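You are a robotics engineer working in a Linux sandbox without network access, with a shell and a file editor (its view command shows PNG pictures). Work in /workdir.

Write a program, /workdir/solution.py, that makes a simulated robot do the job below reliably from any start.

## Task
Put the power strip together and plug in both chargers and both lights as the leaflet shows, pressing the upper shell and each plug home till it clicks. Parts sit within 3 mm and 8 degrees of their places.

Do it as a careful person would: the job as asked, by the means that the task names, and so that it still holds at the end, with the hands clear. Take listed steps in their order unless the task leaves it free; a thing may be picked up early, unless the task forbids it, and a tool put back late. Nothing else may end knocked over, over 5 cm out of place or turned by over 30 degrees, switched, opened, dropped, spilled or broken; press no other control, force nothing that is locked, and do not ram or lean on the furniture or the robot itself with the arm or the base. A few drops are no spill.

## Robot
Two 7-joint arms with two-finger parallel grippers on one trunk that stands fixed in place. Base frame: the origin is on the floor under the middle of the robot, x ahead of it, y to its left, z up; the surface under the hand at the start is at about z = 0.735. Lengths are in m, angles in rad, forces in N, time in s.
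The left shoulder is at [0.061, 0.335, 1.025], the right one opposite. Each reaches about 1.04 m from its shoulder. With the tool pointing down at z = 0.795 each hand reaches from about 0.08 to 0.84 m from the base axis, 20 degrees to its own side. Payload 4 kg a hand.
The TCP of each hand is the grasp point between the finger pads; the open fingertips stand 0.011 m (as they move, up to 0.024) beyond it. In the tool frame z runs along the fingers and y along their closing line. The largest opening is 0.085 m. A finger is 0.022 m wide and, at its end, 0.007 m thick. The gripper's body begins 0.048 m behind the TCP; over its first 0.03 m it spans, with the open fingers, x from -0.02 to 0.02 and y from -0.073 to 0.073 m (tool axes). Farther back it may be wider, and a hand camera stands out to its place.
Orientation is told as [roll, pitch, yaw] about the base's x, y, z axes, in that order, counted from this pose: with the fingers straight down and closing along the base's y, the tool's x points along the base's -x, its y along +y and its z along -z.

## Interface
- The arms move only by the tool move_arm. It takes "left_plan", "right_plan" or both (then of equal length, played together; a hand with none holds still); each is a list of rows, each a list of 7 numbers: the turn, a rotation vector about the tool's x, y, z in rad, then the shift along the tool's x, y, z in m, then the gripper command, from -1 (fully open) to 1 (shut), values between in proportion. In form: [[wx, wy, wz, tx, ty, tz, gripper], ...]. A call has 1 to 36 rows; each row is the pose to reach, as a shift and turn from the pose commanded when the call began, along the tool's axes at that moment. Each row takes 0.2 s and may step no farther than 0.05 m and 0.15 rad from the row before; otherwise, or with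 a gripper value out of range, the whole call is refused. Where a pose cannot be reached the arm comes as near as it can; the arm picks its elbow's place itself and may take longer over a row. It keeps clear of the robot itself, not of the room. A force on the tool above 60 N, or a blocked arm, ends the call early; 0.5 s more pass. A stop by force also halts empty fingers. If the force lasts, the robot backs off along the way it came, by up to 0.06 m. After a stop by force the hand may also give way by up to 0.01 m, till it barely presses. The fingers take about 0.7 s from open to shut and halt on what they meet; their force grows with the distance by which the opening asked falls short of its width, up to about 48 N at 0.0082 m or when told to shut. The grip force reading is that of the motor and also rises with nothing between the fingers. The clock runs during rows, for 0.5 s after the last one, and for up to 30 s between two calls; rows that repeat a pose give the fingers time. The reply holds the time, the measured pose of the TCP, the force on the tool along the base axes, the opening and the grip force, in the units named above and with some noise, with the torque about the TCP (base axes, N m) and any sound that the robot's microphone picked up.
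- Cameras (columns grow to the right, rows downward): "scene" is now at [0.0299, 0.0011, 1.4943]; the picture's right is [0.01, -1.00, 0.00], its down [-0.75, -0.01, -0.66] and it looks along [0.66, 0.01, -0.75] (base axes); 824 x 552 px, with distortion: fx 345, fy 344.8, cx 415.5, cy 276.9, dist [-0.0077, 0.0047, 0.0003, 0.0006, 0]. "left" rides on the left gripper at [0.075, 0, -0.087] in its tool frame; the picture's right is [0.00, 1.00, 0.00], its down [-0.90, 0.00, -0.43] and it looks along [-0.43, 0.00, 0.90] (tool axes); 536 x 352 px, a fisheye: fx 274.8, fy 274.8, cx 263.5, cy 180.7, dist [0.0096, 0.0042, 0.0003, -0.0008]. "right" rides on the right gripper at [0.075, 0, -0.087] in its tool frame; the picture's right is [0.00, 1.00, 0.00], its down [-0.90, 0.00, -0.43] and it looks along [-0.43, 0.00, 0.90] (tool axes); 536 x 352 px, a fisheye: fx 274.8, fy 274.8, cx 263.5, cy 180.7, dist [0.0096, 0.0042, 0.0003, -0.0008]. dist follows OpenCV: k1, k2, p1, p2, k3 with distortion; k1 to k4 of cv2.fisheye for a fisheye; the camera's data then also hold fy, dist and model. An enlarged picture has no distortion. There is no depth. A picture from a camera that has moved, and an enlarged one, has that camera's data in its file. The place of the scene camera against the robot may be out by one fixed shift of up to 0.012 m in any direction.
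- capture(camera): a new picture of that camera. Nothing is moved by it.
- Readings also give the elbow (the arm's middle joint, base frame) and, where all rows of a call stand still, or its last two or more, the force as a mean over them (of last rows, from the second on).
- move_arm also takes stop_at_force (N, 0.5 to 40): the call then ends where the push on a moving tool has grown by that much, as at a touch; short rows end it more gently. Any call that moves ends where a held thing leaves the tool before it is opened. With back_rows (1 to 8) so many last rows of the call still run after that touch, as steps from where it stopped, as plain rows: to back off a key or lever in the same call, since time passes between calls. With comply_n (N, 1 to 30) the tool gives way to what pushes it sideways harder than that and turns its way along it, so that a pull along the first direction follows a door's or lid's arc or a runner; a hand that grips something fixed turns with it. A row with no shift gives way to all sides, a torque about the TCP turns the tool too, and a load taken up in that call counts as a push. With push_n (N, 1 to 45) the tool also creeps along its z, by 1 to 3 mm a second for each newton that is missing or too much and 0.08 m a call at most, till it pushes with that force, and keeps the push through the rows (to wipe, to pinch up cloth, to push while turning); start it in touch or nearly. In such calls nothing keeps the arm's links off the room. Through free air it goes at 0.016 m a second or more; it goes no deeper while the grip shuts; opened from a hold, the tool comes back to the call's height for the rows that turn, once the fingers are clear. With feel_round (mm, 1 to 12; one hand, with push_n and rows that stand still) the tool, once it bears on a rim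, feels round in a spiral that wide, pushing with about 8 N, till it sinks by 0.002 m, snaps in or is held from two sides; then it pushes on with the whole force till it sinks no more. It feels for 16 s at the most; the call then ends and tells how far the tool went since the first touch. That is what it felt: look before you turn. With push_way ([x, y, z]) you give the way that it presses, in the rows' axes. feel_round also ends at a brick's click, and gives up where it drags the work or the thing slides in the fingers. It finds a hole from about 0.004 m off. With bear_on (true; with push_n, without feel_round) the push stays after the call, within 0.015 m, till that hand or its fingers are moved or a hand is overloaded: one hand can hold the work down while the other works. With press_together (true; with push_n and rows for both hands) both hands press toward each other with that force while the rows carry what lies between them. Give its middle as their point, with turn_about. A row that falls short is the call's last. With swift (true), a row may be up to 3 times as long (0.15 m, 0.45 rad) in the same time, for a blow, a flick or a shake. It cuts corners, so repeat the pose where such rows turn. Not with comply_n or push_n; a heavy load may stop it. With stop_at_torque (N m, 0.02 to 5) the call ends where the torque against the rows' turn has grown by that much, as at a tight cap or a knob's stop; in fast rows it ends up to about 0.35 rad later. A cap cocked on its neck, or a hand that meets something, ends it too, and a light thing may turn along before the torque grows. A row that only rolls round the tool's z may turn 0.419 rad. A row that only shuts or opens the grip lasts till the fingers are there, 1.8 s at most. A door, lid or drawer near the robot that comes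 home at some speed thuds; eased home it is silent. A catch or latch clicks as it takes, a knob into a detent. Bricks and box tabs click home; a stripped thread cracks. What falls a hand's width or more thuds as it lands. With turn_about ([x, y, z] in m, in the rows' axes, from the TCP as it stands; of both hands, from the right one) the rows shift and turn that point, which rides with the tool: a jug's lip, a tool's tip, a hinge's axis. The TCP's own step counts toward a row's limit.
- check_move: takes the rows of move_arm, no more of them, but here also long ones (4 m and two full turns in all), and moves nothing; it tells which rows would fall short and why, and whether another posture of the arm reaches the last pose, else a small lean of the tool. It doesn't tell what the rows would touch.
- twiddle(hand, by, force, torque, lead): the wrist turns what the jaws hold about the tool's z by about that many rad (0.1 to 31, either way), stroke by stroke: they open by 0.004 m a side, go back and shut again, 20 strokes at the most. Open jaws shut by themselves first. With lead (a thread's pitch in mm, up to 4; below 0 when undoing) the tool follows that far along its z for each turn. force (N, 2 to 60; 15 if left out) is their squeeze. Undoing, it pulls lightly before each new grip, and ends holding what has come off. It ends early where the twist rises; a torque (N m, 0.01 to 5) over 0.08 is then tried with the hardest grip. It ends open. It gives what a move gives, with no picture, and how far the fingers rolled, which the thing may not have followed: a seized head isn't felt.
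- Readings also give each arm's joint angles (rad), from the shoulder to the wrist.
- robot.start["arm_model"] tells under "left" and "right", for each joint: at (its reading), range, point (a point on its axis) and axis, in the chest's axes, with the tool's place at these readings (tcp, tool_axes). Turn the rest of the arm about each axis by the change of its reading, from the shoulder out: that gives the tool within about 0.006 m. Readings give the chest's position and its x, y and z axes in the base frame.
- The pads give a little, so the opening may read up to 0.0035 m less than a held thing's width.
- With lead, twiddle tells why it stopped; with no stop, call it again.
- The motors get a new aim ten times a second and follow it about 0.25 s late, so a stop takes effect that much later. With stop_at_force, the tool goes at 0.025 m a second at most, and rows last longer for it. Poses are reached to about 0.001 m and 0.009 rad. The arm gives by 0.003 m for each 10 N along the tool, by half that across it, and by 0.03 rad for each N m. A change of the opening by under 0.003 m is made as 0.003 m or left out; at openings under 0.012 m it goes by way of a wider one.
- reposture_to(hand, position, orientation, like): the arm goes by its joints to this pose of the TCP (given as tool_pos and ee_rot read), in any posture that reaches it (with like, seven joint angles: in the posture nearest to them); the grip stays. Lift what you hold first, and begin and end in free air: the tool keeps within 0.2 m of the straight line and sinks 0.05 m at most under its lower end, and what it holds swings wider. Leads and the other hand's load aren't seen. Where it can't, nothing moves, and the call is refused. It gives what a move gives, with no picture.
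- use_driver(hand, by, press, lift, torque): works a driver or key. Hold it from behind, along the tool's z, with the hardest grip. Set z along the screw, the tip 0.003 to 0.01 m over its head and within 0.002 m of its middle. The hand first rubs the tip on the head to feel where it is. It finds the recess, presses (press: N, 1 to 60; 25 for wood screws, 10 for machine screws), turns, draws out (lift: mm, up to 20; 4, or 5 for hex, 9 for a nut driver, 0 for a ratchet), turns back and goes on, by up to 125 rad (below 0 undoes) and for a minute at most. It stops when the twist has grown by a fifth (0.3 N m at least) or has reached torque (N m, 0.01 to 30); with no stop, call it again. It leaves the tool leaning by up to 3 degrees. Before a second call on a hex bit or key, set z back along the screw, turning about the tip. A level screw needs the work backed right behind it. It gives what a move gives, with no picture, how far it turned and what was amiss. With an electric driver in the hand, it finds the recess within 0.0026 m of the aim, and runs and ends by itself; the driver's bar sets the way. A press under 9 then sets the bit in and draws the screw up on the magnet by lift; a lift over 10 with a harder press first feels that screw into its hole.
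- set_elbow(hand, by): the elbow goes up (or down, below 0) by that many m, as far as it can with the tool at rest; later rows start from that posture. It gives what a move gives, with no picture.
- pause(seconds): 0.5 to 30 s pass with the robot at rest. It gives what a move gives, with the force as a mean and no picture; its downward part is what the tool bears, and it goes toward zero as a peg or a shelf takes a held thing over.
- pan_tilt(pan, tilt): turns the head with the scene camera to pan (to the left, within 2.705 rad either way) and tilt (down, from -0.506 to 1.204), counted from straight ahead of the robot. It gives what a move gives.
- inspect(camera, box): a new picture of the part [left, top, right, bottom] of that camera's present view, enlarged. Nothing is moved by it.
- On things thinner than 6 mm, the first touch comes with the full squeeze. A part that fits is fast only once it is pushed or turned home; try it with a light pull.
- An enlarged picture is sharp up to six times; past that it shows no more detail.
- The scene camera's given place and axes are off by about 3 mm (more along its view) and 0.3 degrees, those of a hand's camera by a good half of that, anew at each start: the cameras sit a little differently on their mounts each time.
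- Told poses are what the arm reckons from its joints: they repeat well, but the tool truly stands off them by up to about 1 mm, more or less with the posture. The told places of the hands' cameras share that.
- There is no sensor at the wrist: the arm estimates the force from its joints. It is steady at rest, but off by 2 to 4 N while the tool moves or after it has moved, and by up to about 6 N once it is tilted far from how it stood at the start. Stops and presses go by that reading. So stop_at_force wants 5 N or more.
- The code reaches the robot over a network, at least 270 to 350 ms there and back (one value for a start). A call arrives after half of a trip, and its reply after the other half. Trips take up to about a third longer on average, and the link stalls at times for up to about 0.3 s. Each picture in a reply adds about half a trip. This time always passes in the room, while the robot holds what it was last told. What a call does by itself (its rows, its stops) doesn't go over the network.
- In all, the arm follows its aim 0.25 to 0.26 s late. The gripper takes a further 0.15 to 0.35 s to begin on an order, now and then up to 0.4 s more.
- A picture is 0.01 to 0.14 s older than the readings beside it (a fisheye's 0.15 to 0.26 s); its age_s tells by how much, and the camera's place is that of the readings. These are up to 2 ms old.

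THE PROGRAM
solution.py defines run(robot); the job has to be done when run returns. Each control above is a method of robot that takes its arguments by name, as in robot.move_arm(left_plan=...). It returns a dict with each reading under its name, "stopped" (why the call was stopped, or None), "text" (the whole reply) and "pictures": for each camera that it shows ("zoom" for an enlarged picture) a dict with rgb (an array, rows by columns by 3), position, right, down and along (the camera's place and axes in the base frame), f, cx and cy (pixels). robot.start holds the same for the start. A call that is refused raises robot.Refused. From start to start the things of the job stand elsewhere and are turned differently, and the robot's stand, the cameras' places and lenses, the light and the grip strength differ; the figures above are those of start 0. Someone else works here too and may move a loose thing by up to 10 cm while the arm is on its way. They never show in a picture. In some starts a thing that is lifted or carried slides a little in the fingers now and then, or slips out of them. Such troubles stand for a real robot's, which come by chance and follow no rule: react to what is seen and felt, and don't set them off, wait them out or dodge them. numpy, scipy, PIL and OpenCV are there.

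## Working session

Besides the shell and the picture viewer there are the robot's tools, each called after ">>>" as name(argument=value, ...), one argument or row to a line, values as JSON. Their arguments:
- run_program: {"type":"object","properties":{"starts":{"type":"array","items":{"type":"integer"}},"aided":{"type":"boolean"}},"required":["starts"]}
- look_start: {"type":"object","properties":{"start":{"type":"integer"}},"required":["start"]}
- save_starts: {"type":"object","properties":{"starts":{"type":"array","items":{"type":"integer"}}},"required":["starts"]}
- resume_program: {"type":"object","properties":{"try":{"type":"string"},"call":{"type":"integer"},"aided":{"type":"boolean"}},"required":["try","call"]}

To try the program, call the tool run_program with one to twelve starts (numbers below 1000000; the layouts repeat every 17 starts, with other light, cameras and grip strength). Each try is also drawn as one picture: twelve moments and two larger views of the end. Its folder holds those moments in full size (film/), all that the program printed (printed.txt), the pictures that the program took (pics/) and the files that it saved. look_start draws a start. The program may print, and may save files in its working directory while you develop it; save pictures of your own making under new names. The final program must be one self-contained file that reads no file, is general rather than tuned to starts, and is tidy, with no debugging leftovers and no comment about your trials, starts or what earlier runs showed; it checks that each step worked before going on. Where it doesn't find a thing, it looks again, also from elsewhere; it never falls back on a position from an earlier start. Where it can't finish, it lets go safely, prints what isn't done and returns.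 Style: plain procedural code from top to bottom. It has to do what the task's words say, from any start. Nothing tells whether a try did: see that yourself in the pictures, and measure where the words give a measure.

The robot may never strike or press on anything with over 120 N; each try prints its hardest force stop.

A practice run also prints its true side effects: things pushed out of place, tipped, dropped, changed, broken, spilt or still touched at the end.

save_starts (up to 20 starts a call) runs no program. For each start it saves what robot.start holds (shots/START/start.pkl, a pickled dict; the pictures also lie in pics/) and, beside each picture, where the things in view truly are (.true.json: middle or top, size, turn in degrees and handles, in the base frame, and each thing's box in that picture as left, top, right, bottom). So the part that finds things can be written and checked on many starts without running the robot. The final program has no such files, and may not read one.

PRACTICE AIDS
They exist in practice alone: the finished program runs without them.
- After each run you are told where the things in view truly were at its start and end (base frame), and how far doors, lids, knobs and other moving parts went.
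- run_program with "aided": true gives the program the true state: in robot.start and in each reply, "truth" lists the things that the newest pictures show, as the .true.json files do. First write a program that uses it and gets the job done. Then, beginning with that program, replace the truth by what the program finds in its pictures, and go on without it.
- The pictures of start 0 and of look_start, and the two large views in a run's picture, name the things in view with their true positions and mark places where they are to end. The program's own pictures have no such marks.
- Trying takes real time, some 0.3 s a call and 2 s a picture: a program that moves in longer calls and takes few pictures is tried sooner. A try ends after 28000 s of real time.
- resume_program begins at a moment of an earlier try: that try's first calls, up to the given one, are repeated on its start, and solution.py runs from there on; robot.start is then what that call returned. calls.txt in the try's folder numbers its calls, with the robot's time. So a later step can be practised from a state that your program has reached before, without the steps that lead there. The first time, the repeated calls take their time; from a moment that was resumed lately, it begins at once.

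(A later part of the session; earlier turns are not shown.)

```bash
cd /workdir && cat src/a_geom.py src/b_models.py
```

```text
import contextlib
import functools
import itertools
import re

import cv2
import numpy as np
from scipy.spatial import KDTree
from scipy.spatial.transform import Rotation

# ---------------------------------------------------------------------------
# Rigid frames. All lengths in this file are millimetres, all angles radians.
# ---------------------------------------------------------------------------

EX, EY, EZ = np.eye(3)
QUARTER = np.pi / 2


def frame(shift=(0, 0, 0), turn=(0, 0, 0)):
    pose = np.eye(4)
    pose[:3, :3] = cv2.Rodrigues(np.array(turn, float))[0]
    pose[:3, 3] = shift
    return pose


def axes_frame(origin, x, y, z):
    pose = np.eye(4)
    pose[:3] = np.array([x, y, z, origin], float).T
    return pose


def inv(pose):
    return axes_frame(-pose[:3, :3].T @ pose[:3, 3], *pose[:3, :3])


def apply(pose, points):
    return np.asarray(points, float) @ pose[:3, :3].T + pose[:3, 3]


def turn_of(pose):
    return Rotation.from_matrix(pose[:3, :3]).as_rotvec()


def moved(pose, shift=(0, 0, 0), turn=(0, 0, 0), about=None):
    """The pose turned about a point (its own origin by default) and shifted, in outer axes."""
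    about = pose[:3, 3] if about is None else np.asarray(about, float)
    return frame(about + shift, turn) @ frame(-about) @ pose


def raised(pose, height):
    return moved(pose, (0, 0, height))


def unit(vector):
    return vector / (np.linalg.norm(vector, axis=-1, keepdims=True) + 1e-12)


def wrap(angle):
    return (angle + np.pi) % (2 * np.pi) - np.pi


# ---------------------------------------------------------------------------
# Shapes: solids (boxes and cylinders, sharp or rounded) and lines drawn on them.
# ---------------------------------------------------------------------------

SIGNS = np.array(list(itertools.product((-1, 1), repeat=3)), float)
CREASE, BORDER, HOLE = range(3)


def block(x, y, z, colour=None, radius=0.0, round_section=False):
    """A solid; x and y are a width about zero or a span, z is a span. Without a colour it isn't looked for."""
    spans = np.array([(-s / 2, s / 2) if np.isscalar(s) else sorted(s) for s in (x, y, z)], float)
    middle, half = spans.mean(1), (spans[:, 1] - spans[:, 0]) / 2
    if round_section:
        around, up = np.meshgrid(np.linspace(0, 2 * np.pi, 40, endpoint=False), np.linspace(0, QUARTER, 7))
        out = half[0] - radius + radius * np.cos(up)
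        cap = np.stack([out * np.cos(around), out * np.sin(around), half[2] - radius + radius * np.sin(up)], -1)
        skin = np.vstack([cap.reshape(-1, 3), cap.reshape(-1, 3) * (1, 1, -1)])
    elif radius:
        around, up = np.meshgrid(np.linspace(0, QUARTER, 6), np.linspace(0, QUARTER, 6))
        ball = np.stack([np.cos(up) * np.cos(around), np.cos(up) * np.sin(around), np.sin(up)], -1).reshape(-1, 3)
        skin = (SIGNS[:, None] * (half - radius + radius * ball)).reshape(-1, 3)
    else:
        skin = SIGNS * half
    return dict(middle=middle, half=half, radius=radius, round=round_section, colour=colour, skin=skin + middle)


def rectangle(x, y, z, length, width):
    return np.array([(x + i * length / 2, y + j * width / 2, z) for i, j in ((-1, -1), (1, -1), (1, 1), (-1, 1))])


def circle(x, y, z, radius):
    return np.array([(x + radius * np.cos(a), y + radius * np.sin(a), z) for a in np.arange(20) * np.pi / 10])


def shape(solids, holes=(), even=True):
    """Holes are closed lines on top, each with the colour around it. An even shape looks the same end for end."""
    skin = np.vstack([solid["skin"] for solid in solids])
    return dict(solids=solids, holes=holes, even=even, skin=skin, middle=(skin.min(0) + skin.max(0)) / 2)


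def distance_to(body, pose, points):
    """Signed distance of points from a shape that stands at a pose."""
    local = apply(inv(pose), points)
    least = np.full(local.shape[:-1], np.inf)
    for solid in body["solids"]:
        over = np.abs(local - solid["middle"])
        half = solid["half"]
        if solid["round"]:
            over, half = np.stack([np.hypot(over[..., 0], over[..., 1]), over[..., 2]], -1), half[1:]
        over = over - half + solid["radius"]
        gap = np.linalg.norm(np.maximum(over, 0), axis=-1) + np.minimum(over.max(-1), 0) - solid["radius"]
        least = np.minimum(least, gap)
    return least


def hidden_by(body, pose, eye, points, owner=None, grow=-0.25):
    """Which points the shape hides from the eye; a point is never hidden by the solid that owns it."""
    back = inv(pose)
    eye = apply(back, eye)
    ray = apply(back, points) - eye
    ray[np.abs(ray) < 1e-9] = 1e-9
    hidden = np.zeros(len(points), bool)
    for index, solid in enumerate(body["solids"]):
        half = solid["half"] + grow - 0.1 * solid["radius"]
        a, b = (solid["middle"] - half - eye) / ray, (solid["middle"] + half - eye) / ray
        enter, leave = np.minimum(a, b).max(1), np.maximum(a, b).min(1)
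        hit = (enter < leave) & (enter < 1) & (leave > 0)
        hidden |= hit if owner is None else hit & (owner != index)
    return hidden


# ---------------------------------------------------------------------------
# The kit. In a part's own frame x runs along the strip, y across it and z up from its foot.
# The strip's frame lies on the board under the lower shell's middle, with x away from "MAINS IN".
# ---------------------------------------------------------------------------

TABLE_HEIGHT = 735.0
BOARD_THICKNESS = 9.0
SHELL_FLOOR = 4.0
STRIP_TOP = 33.6
SOCKETS = (-36.0, 12.0, 60.0)
WINDOWS = [(-104, 11.2, 15.2), (-77, 16.8, 31.1), *[(x, 35.2, 35.2) for x in SOCKETS], (108, 23.0, 31.2)]
CLIPS = [(x + step, 0, 11) for x in (-48, 0, 48) for step in (-2, 0, 2)]
PINS = [block(3.6, (y - 1.8, y + 1.8), (-15, 2), "steel", 1.79, True) for y in (-9.5, 9.5)]

JIG = shape(
    [block((i * 70.2, i * 109.8), (j * 27.7, j * 38.7), (3.89, 3.9), "wood") for i in (-1, 1) for j in (-1, 1)]
    + [block((i * 135.6, i * 146.6), 39.6, (3.89, 3.9), "wood") for i in (-1, 1)]
    + [block((x - 16, x + 16), (118, 162), (0, 16.8), "wood") for x in (200, 260, 320)]
    + [block((123, 147), (124, 156), (0, 13.8), "wood")]
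    + [block((x - 7.5, x + 7.5), (y + j * 2, y + j * 7), (0, 5)) for x in (-70, 40) for y in (105, 165) for j in (-1, 1)]
    + [block(265, 49, (0, 12)), block(270, 54, (0, 3))])
TABLE_TOP = shape([block(1100, (-120, 260), (-100, 100))])
BOARD = shape([block(740, (-90, 210), (-BOARD_THICKNESS, 0))])
LEAFLET = shape([block(421, (0, 299), (-3, 0), "grey"), block(421, (10, 299), (-20, -3))])
LEAFLET_PLACE = frame((0, 241, -8), (np.pi / 3, 0, 0))


def charger(colour):
    return shape([block(24, 36, (0, 40), colour, 4.0), *PINS], [(rectangle(0, 0, 40, 5, 11.5), colour)])


def grip_face(axis, width, first, second, least_area=45, yaw=0.0, worth=0.0):
    """Two faces that the jaws can take: the axis between them and their spans along the other axes."""
    spans = [(-s / 2, s / 2) if np.isscalar(s) else s for s in (first, second)]
    spans.insert(axis % 3, (-width / 2, width / 2) if np.isscalar(width) else width)
    low, high = np.array(spans, float).T
    return dict(axis=axis, low=low, high=high, least_area=least_area, axes=frame(turn=(0, 0, yaw)), worth=worth)


def module_faces(length):
    return [grip_face(1, 40, length, (2, 25.5)), grip_face(0, length, 40, (2, 25.5))]


def pin_face(height):
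    """A plug's top and the tips of its pins; the pad has to cover both pins."""
    return grip_face(2, (-15, height), 7, 20, least_area=133, worth=-1.0)


CHARGER_FACES = [grip_face(1, 36, 17, (3.5, 36.5)), grip_face(0, 24, 29, (3.5, 36.5)), grip_face(2, (0, 40), 17, 29),
                 pin_face(40)]

# For each kind of part: its shape, the colour that gives it away, the faces to grip, how far it must
# rise to be clear of its seat, and whether it may go in turned by half a turn.
KINDS = {
    "contact bar": dict(
        body=shape([block(147, 2.85, (0.5, 13.5), "brass")]), colour="brass", depth=10, drop=4.5, reversible=False,
        slides=(6, 0.5, 0.5, 1, 0.5, 1), faces=[grip_face(1, 3, 147, (0, 13.5))]
        + [grip_face(2, (0, 13.5), span, 3, least_area=25) for span in ((-73, -48), (48, 73))]),
    "overload breaker": dict(
        body=shape([block(14, 40, (1.3, 25.5), "yellow"), block(10, 14, (25.5, 28), "grey"),
                    block(5, 5, (28, 32.8), "yellow", 0.6, True)]),
        colour="yellow", depth=10, reversible=False, faces=module_faces(14)),
    "rocker module": dict(
        body=shape([block(22, 40, (1.3, 25.5), "grey"), block(16, 30, (25.5, 29.5)),
                    block(12, 24, (30, 30.01), "red"), block(10, 16, (30, 33.5))]),
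        colour="red", depth=10, reversible=False, faces=module_faces(22)),
    "charging module": dict(
        body=shape([block(30, 40, (1.3, 25.5), "teal"), block(21, 29, (25.5, 29.6), "teal")],
                   [(rectangle(0, 0, 29.4, 5, 12.8), "teal")]),
        colour="teal", depth=10, reversible=False, faces=module_faces(30)),
    "socket insert": dict(
        body=shape([block(40, 40, (15.7, 25.5), "grey"), block(40, (14.4, 20), (1.3, 15.7), "grey"),
                    block(40, (-20, -14.4), (1.3, 15.7), "grey"), block(33.4, 33.4, (25.5, 29.6), "grey")],
                   [(circle(0, y, 29.4, 2.7), "grey") for y in (-9.5, 9.5)]),
        colour="grey", depth=14, reversible=True,
        faces=[grip_face(1, 40, 40, (2, 25.5)), grip_face(0, 40, 40, (15.7, 25.5)), grip_face(2, (0, 29.6), 33, 33)]),
    "upper shell": dict(
        body=shape([block(270, 54, (0, 29.5), "grey")],
                   [(rectangle(x, 0, 29.5, length, width), "grey") for x, length, width in WINDOWS], even=False),
        colour="grey", depth=34, clicks=8, aside=-50, press_at=-12, reversible=False, faces=[grip_face(1, 54, 270, (0, 29.5))]),
    "green charger": dict(body=charger("green"), colour="green", depth=15, clicks=12.5, reversible=True, faces=CHARGER_FACES),
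    "pink charger": dict(body=charger("pink"), colour="pink", depth=15, clicks=12.5, reversible=True, faces=CHARGER_FACES),
    "night light": dict(
        body=shape([block(30, 36, (0, 18), "grey", 4.0), block(28, 28, (10, 44), "orange", 8.0, True), *PINS]),
        colour="orange", depth=15, clicks=12.5, reversible=True,
        faces=[grip_face(1, 36, 23, (3.5, 14.5)), grip_face(0, 30, 29, (3.5, 14.5)), pin_face(44)]
        + [grip_face(0, 28, 7, (19, 36), 90, np.radians(yaw), -1.5) for yaw in (-70, -18, 18, 70)]),
    "stick lamp": dict(
        body=shape([block(12, 20, (0, 16), "purple", 2.0), block(10, 18, (13, 50), "grey", 3.0),
                    block(4.4, 12, (-11, 0))]),
        colour="purple", depth=11, clicks=9, reversible=False,
        faces=[grip_face(0, 10, 13, (24, 47.5)), grip_face(1, 18, 5, (24, 47.5)), grip_face(1, 20, 9, (1.5, 14.5))]),
}

# The leaflet's steps, in order: each part and where its foot sits in the strip's frame.
STEPS = [("contact bar", (11.5, 9.5, SHELL_FLOOR)), ("contact bar", (11.5, -9.5, SHELL_FLOOR)),
         ("overload breaker", (-104, 0, SHELL_FLOOR)), ("rocker module", (-77, 0, SHELL_FLOOR)),
         ("charging module", (108, 0, SHELL_FLOOR)), *[("socket insert", (x, 0, SHELL_FLOOR)) for x in SOCKETS],
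         ("upper shell", (0, 0, SHELL_FLOOR)),
         *[(kind, (x, 0, STRIP_TOP)) for kind, x in zip(("green charger", "pink charger", "night light"), SOCKETS)],
         ("stick lamp", (108, 0, STRIP_TOP))]


# ---------------------------------------------------------------------------
# The hand, in the tool's frame.
# ---------------------------------------------------------------------------

def fingertip(opening):
    """How far the fingertips stand beyond the tool's point."""
    return 57.15 * np.sqrt(1 - (opening / 114.3 - 0.087) ** 2) - 32.3


def finger_solids(opening, spread=0.0):
    """Pads and links, with the room that they sweep when each opens by so much more."""
    tip, inner = fingertip(opening), opening / 2
    return [block(width, (side * (inner + near), side * (inner + far + spread)), (tip - high, tip - low))
            for width, near, far, low, high in ((22, 0, 7.2, 0, 38), (20, 5, 15, 17, 32), (28, 0, 24, 30, 44),
                                                (40, -2, 33, 40, 66)) for side in (-1, 1)]


HAND_BODY = [block(40, 146, (-100, -52)), block(90, 90, (-310, -78), None, 15.0, True),
             block((58, 106), 32, (-124, -78)), block((40, 88), 96, (-168, -122)), block((-64, -35), 56, (-130, -80))]


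def surface_points(solids, spacings):
    clouds = []
    for solid, spacing in zip(solids, spacings):
        steps = [np.linspace(-1, 1, int(np.ceil(2 * half / spacing)) + 1) for half in solid["half"]]
        grid = np.stack(np.meshgrid(*steps), -1).reshape(-1, 3)
        grid = grid[np.abs(grid).max(1) > 0.999]
        if solid["round"]:
            grid[:, :2] /= np.maximum(np.linalg.norm(grid[:, :2], axis=1), 1)[:, None]
        clouds.append(solid["middle"] + grid * solid["half"])
    return np.vstack(clouds)


HAND_BODY_POINTS = surface_points(HAND_BODY, (20, 30, 16, 24, 16))


def hand_cover(opening):
    """What of the hand can hide things from its own camera."""
    tip, inner = fingertip(opening) - 4, opening / 2
    parts = ((21, inner + 1.2, inner + 7.5, tip - 36, tip), (20, inner + 5, inner + 15, tip - 30, tip - 14),
             (26, inner + 1.5, inner + 22, tip - 42, tip - 27), (34, inner / 2 + 7, inner + 33, -52, tip - 42))
    return shape([block(width, (side * near, side * far), (low, high))
                  for width, near, far, low, high in parts for side in (-1, 1)] + [block(34, 146, (-100, -54))])
```

```bash
cd /workdir && cat src/c_fit.py src/d_arm.py
```

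```text
# ---------------------------------------------------------------------------
# Colours and pictures.
# ---------------------------------------------------------------------------

# Each colour: a tolerance and a chain of points in the plane of log(red / green) and log(blue / green).
PALETTE = {
    "blue": (0.05, [(-0.32, 0.33), (-0.22, 0.28), (-0.15, 0.27)]),
    "grey": (0.05, [(-0.03, 0.18), (0.03, 0.08), (0.08, -0.02), (0.01, 0.0)]),
    "wood": (0.05, [(0.21, -0.17), (0.14, -0.22), (0.26, -0.29), (0.33, -0.38)]),
    "teal": (0.10, [(-1.25, 0.1), (-0.85, 0.14), (-0.5, 0.08), (-0.33, 0.04)]),
    "green": (0.09, [(-0.2, -0.15), (-0.33, -0.2), (-0.6, -0.2), (-0.65, -0.45), (-0.3, -0.4)]),
    "pink": (0.06, [(0.19, 0.08), (0.27, 0.12), (0.5, 0.19), (0.58, 0.24), (0.55, 0.08)]),
    "purple": (0.10, [(0.3, 0.45), (0.4, 0.58), (0.45, 0.75)]),
    "red": (0.15, [(0.9, -0.03), (1.3, -0.08), (1.7, -0.1)]),
    "yellow": (0.07, [(0.15, -0.6), (0.2, -0.9), (0.22, -1.35)]),
    "orange": (0.06, [(0.3, -0.58), (0.48, -0.85), (0.56, -1.05), (0.63, -0.7), (0.48, -0.36)]),
    "steel": (0.3, [(-0.1, 0.2), (0.3, -0.3)]),
    "brass": (0.12, [(-0.15, -0.1), (-0.05, -0.45), (0.2, -0.65), (0.3, -1.1), (0.6, -0.8)]),
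}
COLOURS = list(PALETTE)
BOARD_COLOUR = np.array([0.77, 1.0, 1.365])
GLARE = 235.0
EDGE_STRENGTH = 4.0
CHANCE_SCORE = np.array([0.08, 0.2, 0.12])


def colour_table():
    grid = np.stack(np.meshgrid(*[np.arange(-200, 200) / 100] * 2, indexing="ij"), -1)
    layers = []
    for tolerance, chain in PALETTE.values():
        least = np.inf
        for a, b in zip(np.array(chain[:-1]), np.array(chain[1:])):
            share = np.clip((grid - a) @ (b - a) / ((b - a) @ (b - a)), 0, 1)
            least = np.minimum(least, np.linalg.norm(grid - a - share[..., None] * (b - a), axis=-1))
        layers.append(1 / (1 + (least / (1.4 * tolerance)) ** 4))
    return np.array(layers, np.float32)


COLOUR_TABLE = colour_table()


def chroma(rgb):
    logs = np.log(rgb + 8)
    return logs[..., ::2] - logs[..., 1:2]


def likeness(rgb, colour):
    """From 0 to 1, how well pixels match a colour (a name, or numbers into COLOURS)."""
    cell = np.clip(np.rint(chroma(rgb) * 100) + 200, 0, 399).astype(int)
    return COLOUR_TABLE[COLOURS.index(colour) if isinstance(colour, str) else colour, cell[..., 0], cell[..., 1]]


def told_pose(picture):
    turn = Rotation.from_matrix(np.array([picture["right"], picture["down"], picture["along"]]).T).as_rotvec()
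    return frame(1000 * np.array(picture["position"]), turn)


def make_view(picture, mount_error=np.eye(4), cast=(1, 1, 1)):
    """An enlarged picture, ready for fitting."""
    told = told_pose(picture)
    image = cv2.GaussianBlur(np.asarray(picture["rgb"], np.float32) / np.float32(cast), (0, 0), 0.9)
    return dict(image=image, told=told, pose=told @ mount_error, f=picture["f"], hand=[],
                centre=np.array([picture["cx"], picture["cy"]]))


def project(view, points):
    """Pixels of points given in the camera's frame."""
    return points[..., :2] / np.maximum(points[..., 2:], 1.0) * view["f"] + view["centre"]


def in_picture(view, pixels, margin=4):
    return ((pixels >= margin) & (pixels < np.array(view["image"].shape[1::-1]) - 1 - margin)).all(-1)


# ---------------------------------------------------------------------------
# Fitting shapes to the edges in pictures.
# ---------------------------------------------------------------------------

def shape_lines(body, pose, view):
    """Rows of: start, end, a point on the material's side, colour, kind of edge and owning solid."""
    eye, rows = inv(pose)[:3, 3], []

    def add(starts, ends, inner, colour, kind, owner):
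        rows.append(np.hstack([starts, ends, np.broadcast_to(inner, starts.shape),
                               np.tile((COLOURS.index(colour), kind, owner), (len(starts), 1))]))

    for index, solid in enumerate(body["solids"]):
        if not solid["colour"]:
            continue
        pixels = project(view, apply(pose, solid["skin"])).astype(np.float32)
        rim = solid["skin"][cv2.convexHull(pixels, returnPoints=False)[:, 0]]
        add(rim, np.roll(rim, 1, 0), solid["middle"], solid["colour"],
            CREASE if solid["colour"] == "steel" else BORDER, index)
        if not solid["radius"] and not solid["round"]:
            facing = np.sign(eye - solid["middle"]) * (np.abs(eye - solid["middle"]) > 1.05 * solid["half"] + 4)
            for axis in np.eye(3):
                if np.count_nonzero(facing * (1 - axis)) == 2:
                    ends = solid["middle"] + solid["half"] * (facing * (1 - axis) + [[-1], [1]] * axis)
                    add(ends[:1], ends[1:], solid["middle"], solid["colour"], CREASE, index)
    for points, colour in body["holes"]:
        add(points, np.roll(points, 1, 0), 1.2 * points - 0.2 * points.mean(0), colour, HOLE, -1)
    return np.vstack(rows)


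def outline(body, pose, view, covers=(), spacing=5):
    """Points along the shape's visible edges, with their pixels, outward normals, colours and kinds.

    The pose of the shape, and of the things that may cover it, is given in the camera's frame.
    """
    lines = shape_lines(body, pose, view)
    ends = project(view, apply(pose, lines[:, :6].reshape(-1, 2, 3)))
    lengths = np.clip(np.linalg.norm(ends[:, 1] - ends[:, 0], axis=1), 1e-6, 3000)
    run = np.cumsum(lengths)
    marks = np.arange(spacing / 2, run[-1], spacing)
    which = np.searchsorted(run, marks)
    lines, share = lines[which], (run[which] - marks) / lengths[which]
    points = lines[:, :3] + share[:, None] * (lines[:, 3:6] - lines[:, :3])
    seen = apply(pose, points)
    pixels = project(view, seen)
    normals = unit(ends[which, 1] - ends[which, 0])[:, ::-1] * (1, -1)
    normals *= np.sign(((pixels - project(view, apply(pose, lines[:, 6:9]))) * normals).sum(1))[:, None]
    colours, kinds, owners = lines[:, 9:].T.astype(int)
    keep = (seen[:, 2] > 20) & in_picture(view, pixels) & ~hidden_by(body, pose, np.zeros(3), seen, owners)
    for cover, cover_pose, grow in covers:
        keep &= ~hidden_by(cover, cover_pose, np.zeros(3), seen, grow=grow)
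    for index, solid in enumerate(body["solids"]):
        if solid["colour"]:
            alike = (kinds == BORDER) & (owners != index) & (colours == COLOURS.index(solid["colour"]))
            if alike.any():
                kinds[alike & hidden_by(dict(solids=[solid]), pose, np.zeros(3), 3 * seen)] = CREASE
    scale = view["f"] / np.median(seen[keep, 2]) if keep.any() else 1.0
    return dict(points=points[keep], pixels=pixels[keep], normals=normals[keep], colours=colours[keep],
                kinds=kinds[keep], scale=scale, view=view)


def rarity(normals):
    """Weights that let the few points on a long thing's ends count beside the many on its sides."""
    some = normals[::1 + len(normals) // 300]
    weights = np.maximum(((normals @ some.T) ** 4).mean(1, keepdims=True), 0.03) ** -0.7
    return weights / weights.mean()


def edges_near(marks, reach):
    """Offsets along the normals, and scores, of the likeliest edges within so many pixels of an outline."""
    steps = np.arange(-reach - 4, reach + 5, dtype=np.float32)
    normals, profile = marks["normals"], 0
    for aside in (-2, 0, 2):
        grid = (marks["pixels"] + aside * normals[:, ::-1] * (1, -1))[:, None] + steps[:, None] * normals[:, None]
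        profile = profile + cv2.remap(marks["view"]["image"], grid.astype(np.float32), None, cv2.INTER_LINEAR,
                                      borderMode=cv2.BORDER_REPLICATE) / 3
    level = 16 * np.sqrt(profile + 8)
    slope = np.linalg.norm(level[:, 4:-2] - level[:, 2:-4], axis=2)
    before, here, after = slope[:, :-2], slope[:, 1:-1], slope[:, 2:]
    offsets = steps[4:-4] + 0.5 * (before - after) / np.minimum(before - 2 * here + after, -1e-6)
    scores = np.where((here >= before) & (here > after) & (here > EDGE_STRENGTH), here / (here + 3 * EDGE_STRENGTH), 0)
    alike = likeness(profile, marks["colours"][:, None])
    inside, outside = np.maximum(alike[:, :-8], alike[:, 2:-6]), np.minimum(alike[:, 8:], alike[:, 6:-2])
    darker = level[:, 1:-7].sum(2) > level[:, 7:-1].sum(2)
    kinds = marks["kinds"][:, None]
    scores = scores * (0.1 + 0.9 * inside) * np.select(
        [kinds == BORDER, kinds == CREASE], [1 - 0.6 * outside, 0.15 + 0.6 * outside], 0.2 + 0.8 * darker)
    best = np.argsort(-scores, axis=1)[:, :4]
    scores = np.take_along_axis(scores, best, 1)
    return np.where(scores > 0, np.take_along_axis(offsets, best, 1), 1e3), scores


def fit_edges(body, views, place, spread, covers=None, reaches=(4, 1.5, 0.8), spacing=5):
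    """Finds the numbers x for which the shape, at place(x, view) in the camera's frame, lies on the edges.

    spread tells how far each number may be from zero beforehand. Returns x, the mean edge score along
    the visible outline, and the length of outline that the pictures bear out less the length they belie.
    """
    spread = np.array(spread, float)
    x = np.zeros(len(spread))
    for reach in reaches:
        slopes, offsets, scores, scales, chances = [], [], [], [], []
        for view in views:
            marks = outline(body, place(x, view), view, covers(view) if covers else (), spacing)
            if len(marks["points"]) < 5:
                continue
            shifted = [project(view, apply(place(x + 1e-3 * step, view), marks["points"])) for step in np.eye(len(x))]
            slopes.append((((np.array(shifted) - marks["pixels"]) * marks["normals"]).sum(2) / 1e-3).T)
            found = edges_near(marks, int(max(3, reach * marks["scale"])))
            shares = rarity(marks["normals"])
            offsets.append(found[0])
            scores.append(shares * found[1])
            scales.append(np.full(shares.shape, marks["scale"]))
            chances.append(shares * CHANCE_SCORE[marks["kinds"], None])
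        if not slopes:
            return x, 0.0, 0.0
        slopes, offsets, scores, scales, chances = map(np.vstack, (slopes, offsets, scores, scales, chances))
        step = search_step(slopes / scales, offsets / scales, scores, spread, x, reach) if reach > 1.9 else 0 * x
        for width in (0.25, 0.2, 0.15, 0.15):
            misses = offsets - (slopes @ step)[:, None]
            weights = scores * np.exp(-0.5 * (misses / np.maximum(width * min(reach, 3) * scales, 1.0)) ** 2)
            choice = weights.argmax(1)[:, None]
            offset, weight = np.take_along_axis(offsets, choice, 1), np.take_along_axis(weights, choice, 1)
            trust = weight / (1.5 + 0.2 * scales) ** 2
            normal = slopes.T @ (slopes * trust) + np.diag(spread ** -2)
            step = np.linalg.solve(normal, (slopes.T @ (trust * offset))[:, 0] - x / spread ** 2)
        x = x + step
    return x, weight.mean(), ((weight - chances) * spacing / scales).sum()


def search_step(slopes, offsets, scores, spread, x, reach):
    """A random search for the step that brings most of the outline near good edges."""
    dice = np.random.default_rng(0)
    some = dice.permutation(len(slopes))[:250]
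    slopes, offsets, scores = slopes[some], offsets[some], scores[some]
    scatter = np.linalg.inv(slopes.T @ slopes / len(slopes) / (0.35 * reach) ** 2 + np.diag(spread ** -2))
    root, kept = np.linalg.cholesky(scatter), np.zeros((1, len(x)))
    for count, size, width in ((600, 1.0, 0.2), (300, 0.4, 0.15), (300, 0.2, 0.1)):
        steps = kept[dice.integers(len(kept), size=count)] + size * dice.normal(size=(count, len(x))) @ root.T
        steps = np.vstack([kept, steps])
        misses = (offsets - (steps @ slopes.T)[..., None]) / (width * reach)
        worth = (scores / (1 + misses ** 2)).max(2).mean(1) - 0.002 * (((x + steps) / spread) ** 2).sum(1)
        kept = steps[np.argsort(-worth)[:10]]
    return kept[0]


# ---------------------------------------------------------------------------
# Moving the arms and taking pictures.
# ---------------------------------------------------------------------------

HANDS = ("left", "right")
SIDE = {"left": 1, "right": -1}
OTHER = {"left": "right", "right": "left"}
FINGERS_DOWN = frame(turn=(0, np.pi, 0))
FULL_OPENING = 85.0
WRIST_LENGTH = 309.5
ARM_REACH = 731.0


class Trouble(Exception):
    """A step that didn't work as meant."""


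def note_readings(world, reply):
    for hand in HANDS:
        arm = world[hand]
        if hand + "_tool_pos" in reply:
            turn = Rotation.from_euler("xyz", reply[hand + "_ee_rot"]).as_rotvec()
            arm["pose"] = frame(1000 * np.array(reply[hand + "_tool_pos"]), turn) @ FINGERS_DOWN
            arm["force"] = np.array(reply[hand + "_wrist_force"])
            arm["width"] = 1000 * reply[hand + "_grip_width"]
    world["clicks"] += len(re.findall("heard:.*(click|snap)", reply["text"]))


def tool_pose(position, yaw, lean=(0, 0, 0)):
    """Fingers down, turned by yaw about the vertical, then leant by a level rotation vector."""
    return frame(position, lean) @ frame(turn=(0, 0, yaw)) @ FINGERS_DOWN


def wrist_turn(world, hand, pose):
    """How far the wrist is wound from its stop (0 to a full turn), and the distance from shoulder to wrist."""
    forearm = apply(pose, (0, 0, -WRIST_LENGTH)) - world[hand]["shoulder"]
    local = pose[:3, :3].T @ forearm
    return (SIDE[hand] * np.arctan2(-local[1], -local[0]) + 0.5) % (2 * np.pi) - 0.5, np.linalg.norm(forearm)


def pose_numbers(world, hand, pose):
    """Position, yaw and lean of a tool pose, with the yaw counted the way the wrist can wind."""
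    axis = np.cross(-EZ, pose[:3, 2])
    lean = unit(axis) * np.arctan2(np.linalg.norm(axis), -pose[2, 2])
    upright = frame(turn=-lean) @ pose
    yaw = np.arctan2(-upright[1, 0], -upright[0, 0])
    wound = SIDE[hand] * wrist_turn(world, hand, pose)[0]
    return np.r_[pose[:3, 3], wound + wrap(yaw - wound), lean]


def poses_between(world, hand, start, end, step):
    """Evenly spaced poses, at most a step apart; a radian of turn counts as 330 mm."""
    a, b = pose_numbers(world, hand, start), pose_numbers(world, hand, end)
    turn = np.abs(b - a)[3] + np.linalg.norm((b - a)[4:])
    count = max(1, int(np.ceil(max(np.linalg.norm((b - a)[:3]), 330 * turn) / step)))
    return [tool_pose(n[:3], n[3], n[4:]) for n in np.linspace(a, b, count + 1)[1:]]


def rows_for(start, poses, opening):
    steps = [inv(start) @ pose for pose in poses]
    grip = float(np.clip(1 - 2 * opening / FULL_OPENING, -1, 1))
    return [[*map(float, turn_of(step)), *map(float, step[:3, 3] / 1000), grip] for step in steps]


def lose_load(arm):
    thing, arm["load"] = arm["load"], None
    thing.update(pose=None, last=arm["pose"] @ inv(arm["grasp"]), fallen=True)
    return thing


def follow(world, hand, poses, opening=None, touching=False, **options):
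    """Takes the tool through the poses, one row each. Returns why it stopped, if it did.

    Rows count from the commanded pose, which the robot doesn't tell; it is tracked here as the aim.
    In free air the measured pose corrects the aim; while touching it doesn't, since the arm gives.
    """
    arm = world[hand]
    arm["opening"] = arm["opening"] if opening is None else opening
    for first in range(0, len(poses), 36):
        part = poses[first:first + 36]
        reply = world["robot"].move_arm(**{hand + "_plan": rows_for(arm["aim"], part, arm["opening"])}, **options)
        note_readings(world, reply)
        gap, twist = off_by(arm["pose"], part[-1])
        if reply["stopped"] and not touching:
            arm["aim"] = arm["pose"]
        elif reply["stopped"]:
            way = unit(part[-1][:3, 3] - arm["aim"][:3, 3])
            arm["aim"] = moved(part[-1], way * (way @ (arm["pose"] - part[-1])[:3, 3]))
        elif touching:
            arm["aim"] = part[-1]
        else:
            share = 1.0 if gap > 2.5 or twist > 0.025 else 0.25
            miss = inv(part[-1]) @ arm["pose"]
            arm["aim"] = part[-1] @ frame(share * miss[:3, 3], share * turn_of(miss))
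        if reply["stopped"] and "left the tool" in reply["stopped"] and arm["load"]:
            raise Trouble(f"the {lose_load(arm)['kind']} slipped out of the fingers")
        if reply["stopped"]:
            return reply["stopped"]
    return None


def move(world, hand, goal, step=46.0, opening=None, settle=0, **options):
    poses = poses_between(world, hand, world[hand]["aim"], goal, step)
    return follow(world, hand, poses + [goal] * settle, opening, **options)


def off_by(pose, goal):
    return np.linalg.norm(pose[:3, 3] - goal[:3, 3]), np.linalg.norm(turn_of(inv(pose) @ goal))


def enlarge(world, camera, points, margin=0.0):
    """An enlarged picture of the part of a camera's view that holds the points."""
    lens = world[camera]["lens"]
    told = world[camera]["pose"] @ world[camera]["mount"]
    seen = apply(inv(told), points)
    seen = (seen[:, None] + margin * SIGNS[::2, [0, 1]] @ np.eye(3)[:2]).reshape(-1, 3)
    outward = np.hypot(seen[:, 0], seen[:, 1]) + 1e-9
    angle = np.arctan2(outward, seen[:, 2])
    radius = angle if lens["model"] == "fisheye" else np.tan(np.minimum(angle, 1.4))
    pixels = lens["f"] * seen[:, :2] * (radius / outward)[:, None] + (lens["cx"], lens["cy"])
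    size = np.array(lens["size"])
    low = np.clip(pixels.min(0), 0, size - 40)
    high = np.clip(pixels.max(0), low + 40, size)
    reply = world["robot"].inspect(camera=camera, box=[int(n) for n in (*low, *high)])
    view = make_view(reply["pictures"]["zoom"], world[camera]["mount_error"], world[camera]["cast"])
    if camera in HANDS:
        view["hand"] = [(hand_cover(world[camera]["width"]), world[camera]["pose"])]
    return view


def new_world(robot):
    start = robot.start
    things = [dict(kind=kind, goal=goal, pose=None, done=False, flat=False, measured=False, fallen=False,
                   grips=[], missed=[], stagings=0, tries=0) for kind, goal in STEPS]
    world = dict(robot=robot, clicks=0, strip=None, leaflet=None, ready=False, things=things)
    for camera in (*HANDS, "scene"):
        picture = start["pictures"][camera]
        lens = dict({key: picture[key] for key in ("model", "f", "cx", "cy")}, size=picture["rgb"].shape[1::-1])
        world[camera] = dict(lens=lens, pose=np.eye(4), mount_error=np.eye(4), cast=np.ones(3))
    note_readings(world, start)
    for camera in (*HANDS, "scene"):
        world[camera]["mount"] = inv(world[camera]["pose"]) @ told_pose(start["pictures"][camera])
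    for hand in HANDS:
        shoulder = np.array(start["chest position"]) + start["arm_model"][hand]["point"][1] @ np.array(start["chest axes"])
        world[hand].update(shoulder=1000 * shoulder, opening=FULL_OPENING, aim=world[hand]["pose"], load=None)
    return world
```

```bash
cd /workdir && cat src/e_find.py
```

```text
# ---------------------------------------------------------------------------
# Finding things. A thing is a dict with its kind, its pose (None while unknown) and its goal.
# ---------------------------------------------------------------------------

RESTS = [frame(turn=turn) for turn in ((0, 0, 0), (0, QUARTER, 0), (QUARTER, 0, 0), (np.pi, 0, 0))]


def body_of(thing):
    return KINDS[thing["kind"]]["body"]


def centre_of(thing):
    return apply(thing["pose"], body_of(thing)["middle"])


def is_done(world, kind):
    return any(thing["done"] for thing in world["things"] if thing["kind"] == kind)


def scenery(world, *without):
    """Shapes and poses of all that is known to stand on the table."""
    return [(JIG, world["strip"]), (LEAFLET, world["leaflet"])] + [
        (body_of(thing), thing["pose"]) for thing in world["things"]
        if thing["pose"] is not None and not any(thing is other for other in without)]


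def nudged(pose, x, about):
    """A pose after a small shift and a turn in hundredths of a radian."""
    return moved(pose, x[:3], np.array(x[3:6]) / 100, about)


def covers_in(view, others):
    back = inv(view["pose"])
    return [(body, back @ pose, 0.5) for body, pose in others + view["hand"]]


def near_things(others, body, pose, reach=60):
    skin = apply(pose, body["skin"][::max(1, len(body["skin"]) // 60)])
    return [(other, place) for other, place in others if distance_to(other, place, skin).min() < reach]


def fit_pose(body, pose, views, spread, others=(), reaches=(4, 1.5, 0.8), axes=np.eye(4), about=None):
    """Lays a shape on its edges. spread holds the shifts and turns (0.01 rad) allowed, along the given axes."""
    others = near_things(others, body, pose)
    local, pivot = inv(axes) @ pose, apply(inv(axes), apply(pose, body["middle"]) if about is None else about)
    x, score, support = fit_edges(body, views, lambda x, view: inv(view["pose"]) @ axes @ nudged(local, x, pivot),
                                  spread, lambda view: covers_in(view, others), reaches)
    return axes @ nudged(local, x, pivot), score, support


def paint(canvas, body, pose, view, corner=(0, 0), scale=1.0, value=None):
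    """Draws a shape's solids from far to near, with their colours' numbers from 1 or with one value."""
    pose = inv(view["pose"]) @ pose
    solids = sorted(body["solids"], key=lambda solid: -np.linalg.norm(apply(pose, solid["middle"])))
    if value is None:
        patches = [(solid["skin"], COLOURS.index(solid["colour"]) + 1) for solid in solids if solid["colour"]]
        patches += [(line, 0) for line, _ in body["holes"] if inv(pose)[2, 3] > line[0, 2]]
    else:
        patches = [(solid["skin"], value) for solid in solids]
    for points, number in patches:
        seen = apply(pose, points)
        if seen[:, 2].max() > 20:
            pixels = np.clip(((project(view, seen) - corner + 0.5) * scale - 0.5) * 8, -3e5, 3e5)
            cv2.fillConvexPoly(canvas, cv2.convexHull(pixels.astype(np.int32)), number, shift=3)
    return canvas


def evidence(view, body, others, scale):
    """For each colour of a shape, a reduced picture of how much each pixel speaks for it (-0.5 to 0.5)."""
    image = cv2.resize(view["image"], None, fx=scale, fy=scale, interpolation=cv2.INTER_AREA)
    taken = np.zeros(image.shape[:2], np.uint8)
    for value, shapes in ((2, others), (3, view["hand"])):
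        for other, pose in shapes:
            paint(taken, other, pose, view, scale=scale, value=1 if other is JIG else value)
    layers = {}
    for colour in {solid["colour"] for solid in body["solids"]} - {None, "steel"}:
        layer = likeness(image, colour) - 0.5
        layer = np.where(image.max(2) < GLARE, layer, np.maximum(layer, -0.05))
        explained = taken >= np.where(chroma(image)[..., 1] > -0.6, 1 if colour in ("grey", "brass") else 2, 2)
        layers[COLOURS.index(colour) + 1] = np.select(
            [taken == 3, explained], [0, np.minimum(layer, -0.1) / 2], layer).astype(np.float32)
    return layers


def colour_match(body, pose, view, others):
    """How well the visible pixels of a shape have its colours, from -1 to 1."""
    scale = 0.35
    image = cv2.resize(view["image"], None, fx=scale, fy=scale, interpolation=cv2.INTER_AREA)
    numbers = paint(np.zeros(image.shape[:2], np.uint8), body, pose, view, scale=scale)
    inside = in_picture(view, project(view, apply(inv(view["pose"]) @ pose, body["skin"])), -8).mean()
    whole = np.count_nonzero(numbers) * (1.0 if inside > 0.9 else 3.0)
    eye = view["pose"][:3, 3]
    for other, place in view["hand"] + [(other, place) for other, place in others if other is not JIG
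                                        and np.linalg.norm(place[:3, 3] - eye) < np.linalg.norm(pose[:3, 3] - eye)]:
        paint(numbers, other, place, view, scale=scale, value=0)
    shown = (numbers > 0) & ((image.max(2) < GLARE) | (numbers == COLOURS.index("grey") + 1))
    return (2 * likeness(image[shown], numbers[shown] - 1) - 1).sum() / max(shown.sum(), 0.4 * whole, 20)


def on_level(view, pixels, height):
    """Where the rays through pixels meet a level plane."""
    rays = np.c_[(np.atleast_2d(pixels) - view["centre"]) / view["f"], np.ones(len(np.atleast_2d(pixels)))]
    rays, eye = rays @ view["pose"][:3, :3].T, view["pose"][:3, 3]
    return eye + rays * (height - eye[2]) / np.minimum(rays[:, 2:], -1e-3)


def over_strip(world, point):
    return (np.abs(apply(inv(world["strip"]), point)[:2]) < (135, 27)).all()


def support_height(world, point):
    """The height of the table, the board or the strip as far as it is built, under a point."""
    if over_strip(world, point):
        return world["strip"][2, 3] + (STRIP_TOP if is_done(world, "upper shell") else 12.0)
    x, y, _ = apply(inv(world["strip"]), point)
    on_board = distance_to(BOARD, np.eye(4), (x, y, -1)) < 0
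    return world["strip"][2, 3] - (0.0 if on_board else BOARD_THICKNESS)


def attitudes(body, tumbled):
    """The ways in which a shape may lie: on one of its sides or, after a fall, also aslant."""
    size = np.linalg.norm(body["skin"] - body["middle"], axis=1).max()
    rests = RESTS
    if tumbled:
        pitches = np.arange(-3, 4) * (np.pi / 7 if size < 50 else 5 / size)
        rolls = np.arange(7 if body["even"] else 12) * np.pi / 6
        rests = [frame(turn=pitch * EY) @ frame(turn=roll * EX) for pitch in pitches for roll in rolls]
    for rest in rests:
        rise = np.ptp(apply(rest, body["skin"])[:, 2]) / 2
        span = np.pi if body["even"] and abs(rest[2, 2]) > 0.999 else 2 * np.pi
        if rise < 42:
            for yaw in np.arange(0, span, span / np.ceil(span * size / (10 if tumbled else 6))):
                yield frame(rise * EZ, yaw * EZ) @ rest @ frame(-body["middle"])


def blobs(world, view, mask, scale, near, reach):
    """The middles and boxes of the largest patches in a reduced mask that lie on the table near a point."""
    spots = on_level(view, (np.c_[columns, rows] + 0.5) / scale - 0.5, near[2])
    mask[rows, columns] = (np.linalg.norm(spots - near, axis=1) < reach) & (distance_to(TABLE_TOP, world["strip"], spots) < 0)
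    _, _, boxes, centres = cv2.connectedComponentsWithStats(mask)
    least = max(0.15 * boxes[1:, 4].max(initial=0), 30 * (scale * view["f"] / np.linalg.norm(near - view["pose"][:3, 3])) ** 2)
    return [((centres[blob] + 0.5) / scale - 0.5, boxes[blob, :4])
            for blob in 1 + np.argsort(-boxes[1:, 4])[:5] if boxes[blob, 4] >= least]


def guesses(world, kind, view, others, near, radius, tumbled):
    """Likely resting poses of a kind of part in a picture, from its colours alone; the best first."""
    body = KINDS[kind]["body"]
    size = np.linalg.norm(body["skin"] - body["middle"], axis=1).max()
    per_mm = view["f"] / np.linalg.norm(near - view["pose"][:3, 3])
    scale = min(1.0, (0.9 if size < 100 else 0.5) / per_mm)
    layers = evidence(view, body, others, scale)
    if tumbled and np.ptp(body["skin"], axis=0).min() < 5:
        layers = {number: cv2.dilate(layer, np.ones((5, 5))) for number, layer in layers.items()}
    telling = np.max(list(layers.values()), 0) if tumbled else layers[COLOURS.index(KINDS[kind]["colour"]) + 1]
    mask = cv2.morphologyEx(np.uint8(telling > 0), cv2.MORPH_OPEN, np.ones((3, 3)))
    pad = int(2.6 * size * per_mm * scale)
    layers = {number: np.pad(layer, pad, constant_values=-0.1) for number, layer in layers.items()}
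    found, poses = [], list(attitudes(body, tumbled))
    for (pixel, box), pose in itertools.product(blobs(world, view, mask, scale, near, radius + size), poses):
        rise, level = apply(pose, body["middle"])[2], world["strip"][2, 3]
        for _ in range(2):
            level = support_height(world, on_level(view, pixel, level + rise)[0])
        pose = moved(pose, on_level(view, pixel, level + rise)[0] - rise * EZ)
        pixels = project(view, apply(inv(view["pose"]) @ pose, body["skin"]))
        corner = pixels.min(0) - 2 / scale
        extent = np.minimum(np.ptp(pixels, axis=0) * scale + 5, pad).astype(int)
        stamp = paint(np.zeros(extent[::-1], np.uint8), body, pose, view, corner, scale)
        low, high = box[:2] + pad - extent * 3 // 4, box[:2] + box[2:] + pad + extent * 3 // 4 + 1
        votes = sum(cv2.matchTemplate(layer[low[1]:high[1], low[0]:high[0]], (stamp == colour).astype(np.float32), cv2.TM_CCORR)
                    for colour, layer in layers.items())
        _, best, _, place = cv2.minMaxLoc(votes)
        shift = (place + low - pad) / scale - corner
        found.append((best, moved(pose, np.diff(on_level(view, [pixel, pixel + shift], level + rise), axis=0)[0])))
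    return [pose for best, pose in sorted(found, key=lambda item: -item[0]) if best > 0]


def alike(body, a, b, gap=10.0, twist=0.45):
    """Whether a shape looks nearly the same in two poses."""
    twists = [off_by(a @ frame(turn=(0, 0, yaw)), b)[1] for yaw in (0, np.pi * body["even"])]
    return np.linalg.norm(apply(a, body["middle"]) - apply(b, body["middle"])) < gap and min(twists) < twist


def judge(thing, pose, view, others, spread, reaches=(4, 1.5, 0.8)):
    """The fitted pose, its merit (about 1 if true, under 0.5 if false) and the weight of its evidence.

    Upright poses weigh more, unless the thing has fallen and is seen from close by.
    """
    pose, edges, support = fit_pose(body_of(thing), pose, [view], spread, others, reaches)
    colours = max(0.0, 0.2 + 0.8 * colour_match(body_of(thing), pose, view, others))
    upright = 0.03 if thing["fallen"] and view["hand"] else 0.3
    return pose, np.sqrt(2.2 * edges * colours), support * colours * (1 + upright * pose[2, 2])


def judge_both_ways(thing, pose, view, others, spread, reaches):
    """The better of a pose and the same turned head over heels, which may differ by no more than the pins."""
    middle = body_of(thing)["solids"][0]["middle"]
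    first = judge(thing, pose, view, others, spread, reaches)
    second = judge(thing, first[0] @ frame(middle, (np.pi, 0, 0)) @ frame(-middle), view, others, spread, reaches)
    return second if second[2] > 1.1 * max(first[2], 0) else first


def times_missed(thing, pose):
    """How often a close look has failed to find a thing at about this place."""
    return sum(np.linalg.norm(apply(pose, body_of(thing)["middle"]) - place) < 20 for place in thing["missed"])


def search_view(world, thing, view, near, radius):
    """The best pose of a thing within a radius of a point, its merit and the weight of its evidence."""
    body, others = body_of(thing), scenery(world, thing)
    results = [(None, 0.0, 0.0)]
    for tumbled, most in ((False, 12), (True, 24)):
        tried = []
        for guess in guesses(world, thing["kind"], view, others, near, radius, tumbled):
            if times_missed(thing, guess) < 2 and not any(alike(body, guess, pose) for pose in tried):
                tried.append(guess)
                results.append(judge(thing, guess, view, others, (4, 4, 4, 10, 10, 10), (5, 2, 1)))
            if len(tried) == most:
                break
        best = max(results, key=lambda result: result[2])
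        if best[0] is not None:
            results.append(judge_both_ways(thing, best[0], view, others, (4, 4, 6, 10, 10, 10), (5, 2, 1)))
        if not thing["fallen"]:
            break
    return max(results, key=lambda result: result[2])


def board_pixels(view):
    mask = cv2.morphologyEx((likeness(view["image"], "blue") > 0.3).astype(np.uint8), cv2.MORPH_OPEN, np.ones((3, 3)))
    count, labels, boxes, _ = cv2.connectedComponentsWithStats(mask)
    if count < 2:
        raise Trouble("the blue work board isn't in view")
    return np.nonzero(labels == 1 + boxes[1:, 4].argmax())


def colour_cast(view):
    """A camera's tint, from how the board looks in it."""
    colour = np.median(view["image"][board_pixels(view)], 0)
    return colour / colour[1] / BOARD_COLOUR


def find_board(view):
    """The strip's frame from a picture of the whole table, and its edge score."""
    rows, columns = board_pixels(view)
    level = TABLE_HEIGHT + BOARD_THICKNESS
    centre, sides, angle = cv2.minAreaRect(on_level(view, np.c_[columns, rows], level)[:, :2].astype(np.float32))
    yaw = np.radians(angle) + (QUARTER if sides[1] > sides[0] else 0)
    fits = [fit_pose(JIG, frame((*centre, level), (0, 0, yaw + turn)) @ frame(-BOARD["middle"] * (1, 1, 0)), [view],
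                     (8, 8, 0.1, 0.1, 0.1, 2), reaches=(15, 6, 3, 2)) for turn in (0, np.pi)]
    return max(fits, key=lambda fit: fit[1])[:2]


def correct_camera(world, views, spread, reaches):
    """Fits the error of a camera's mount, and the strip's place, to pictures of the jig."""
    strip, others = world["strip"], scenery(world)[2:]

    def mount(x):
        return frame(x[:3], x[3:6] / 100)

    def place(x):
        return moved(strip, (x[6], x[7], 0), (0, 0, x[8] / 100))

    x, score, _ = fit_edges(JIG, views, lambda x, view: inv(view["pose"] @ mount(x)) @ place(x), spread,
                            lambda view: covers_in(view, others), reaches)
    for view in views:
        view["pose"] = view["pose"] @ mount(x)
    return mount(x), place(x), score
```

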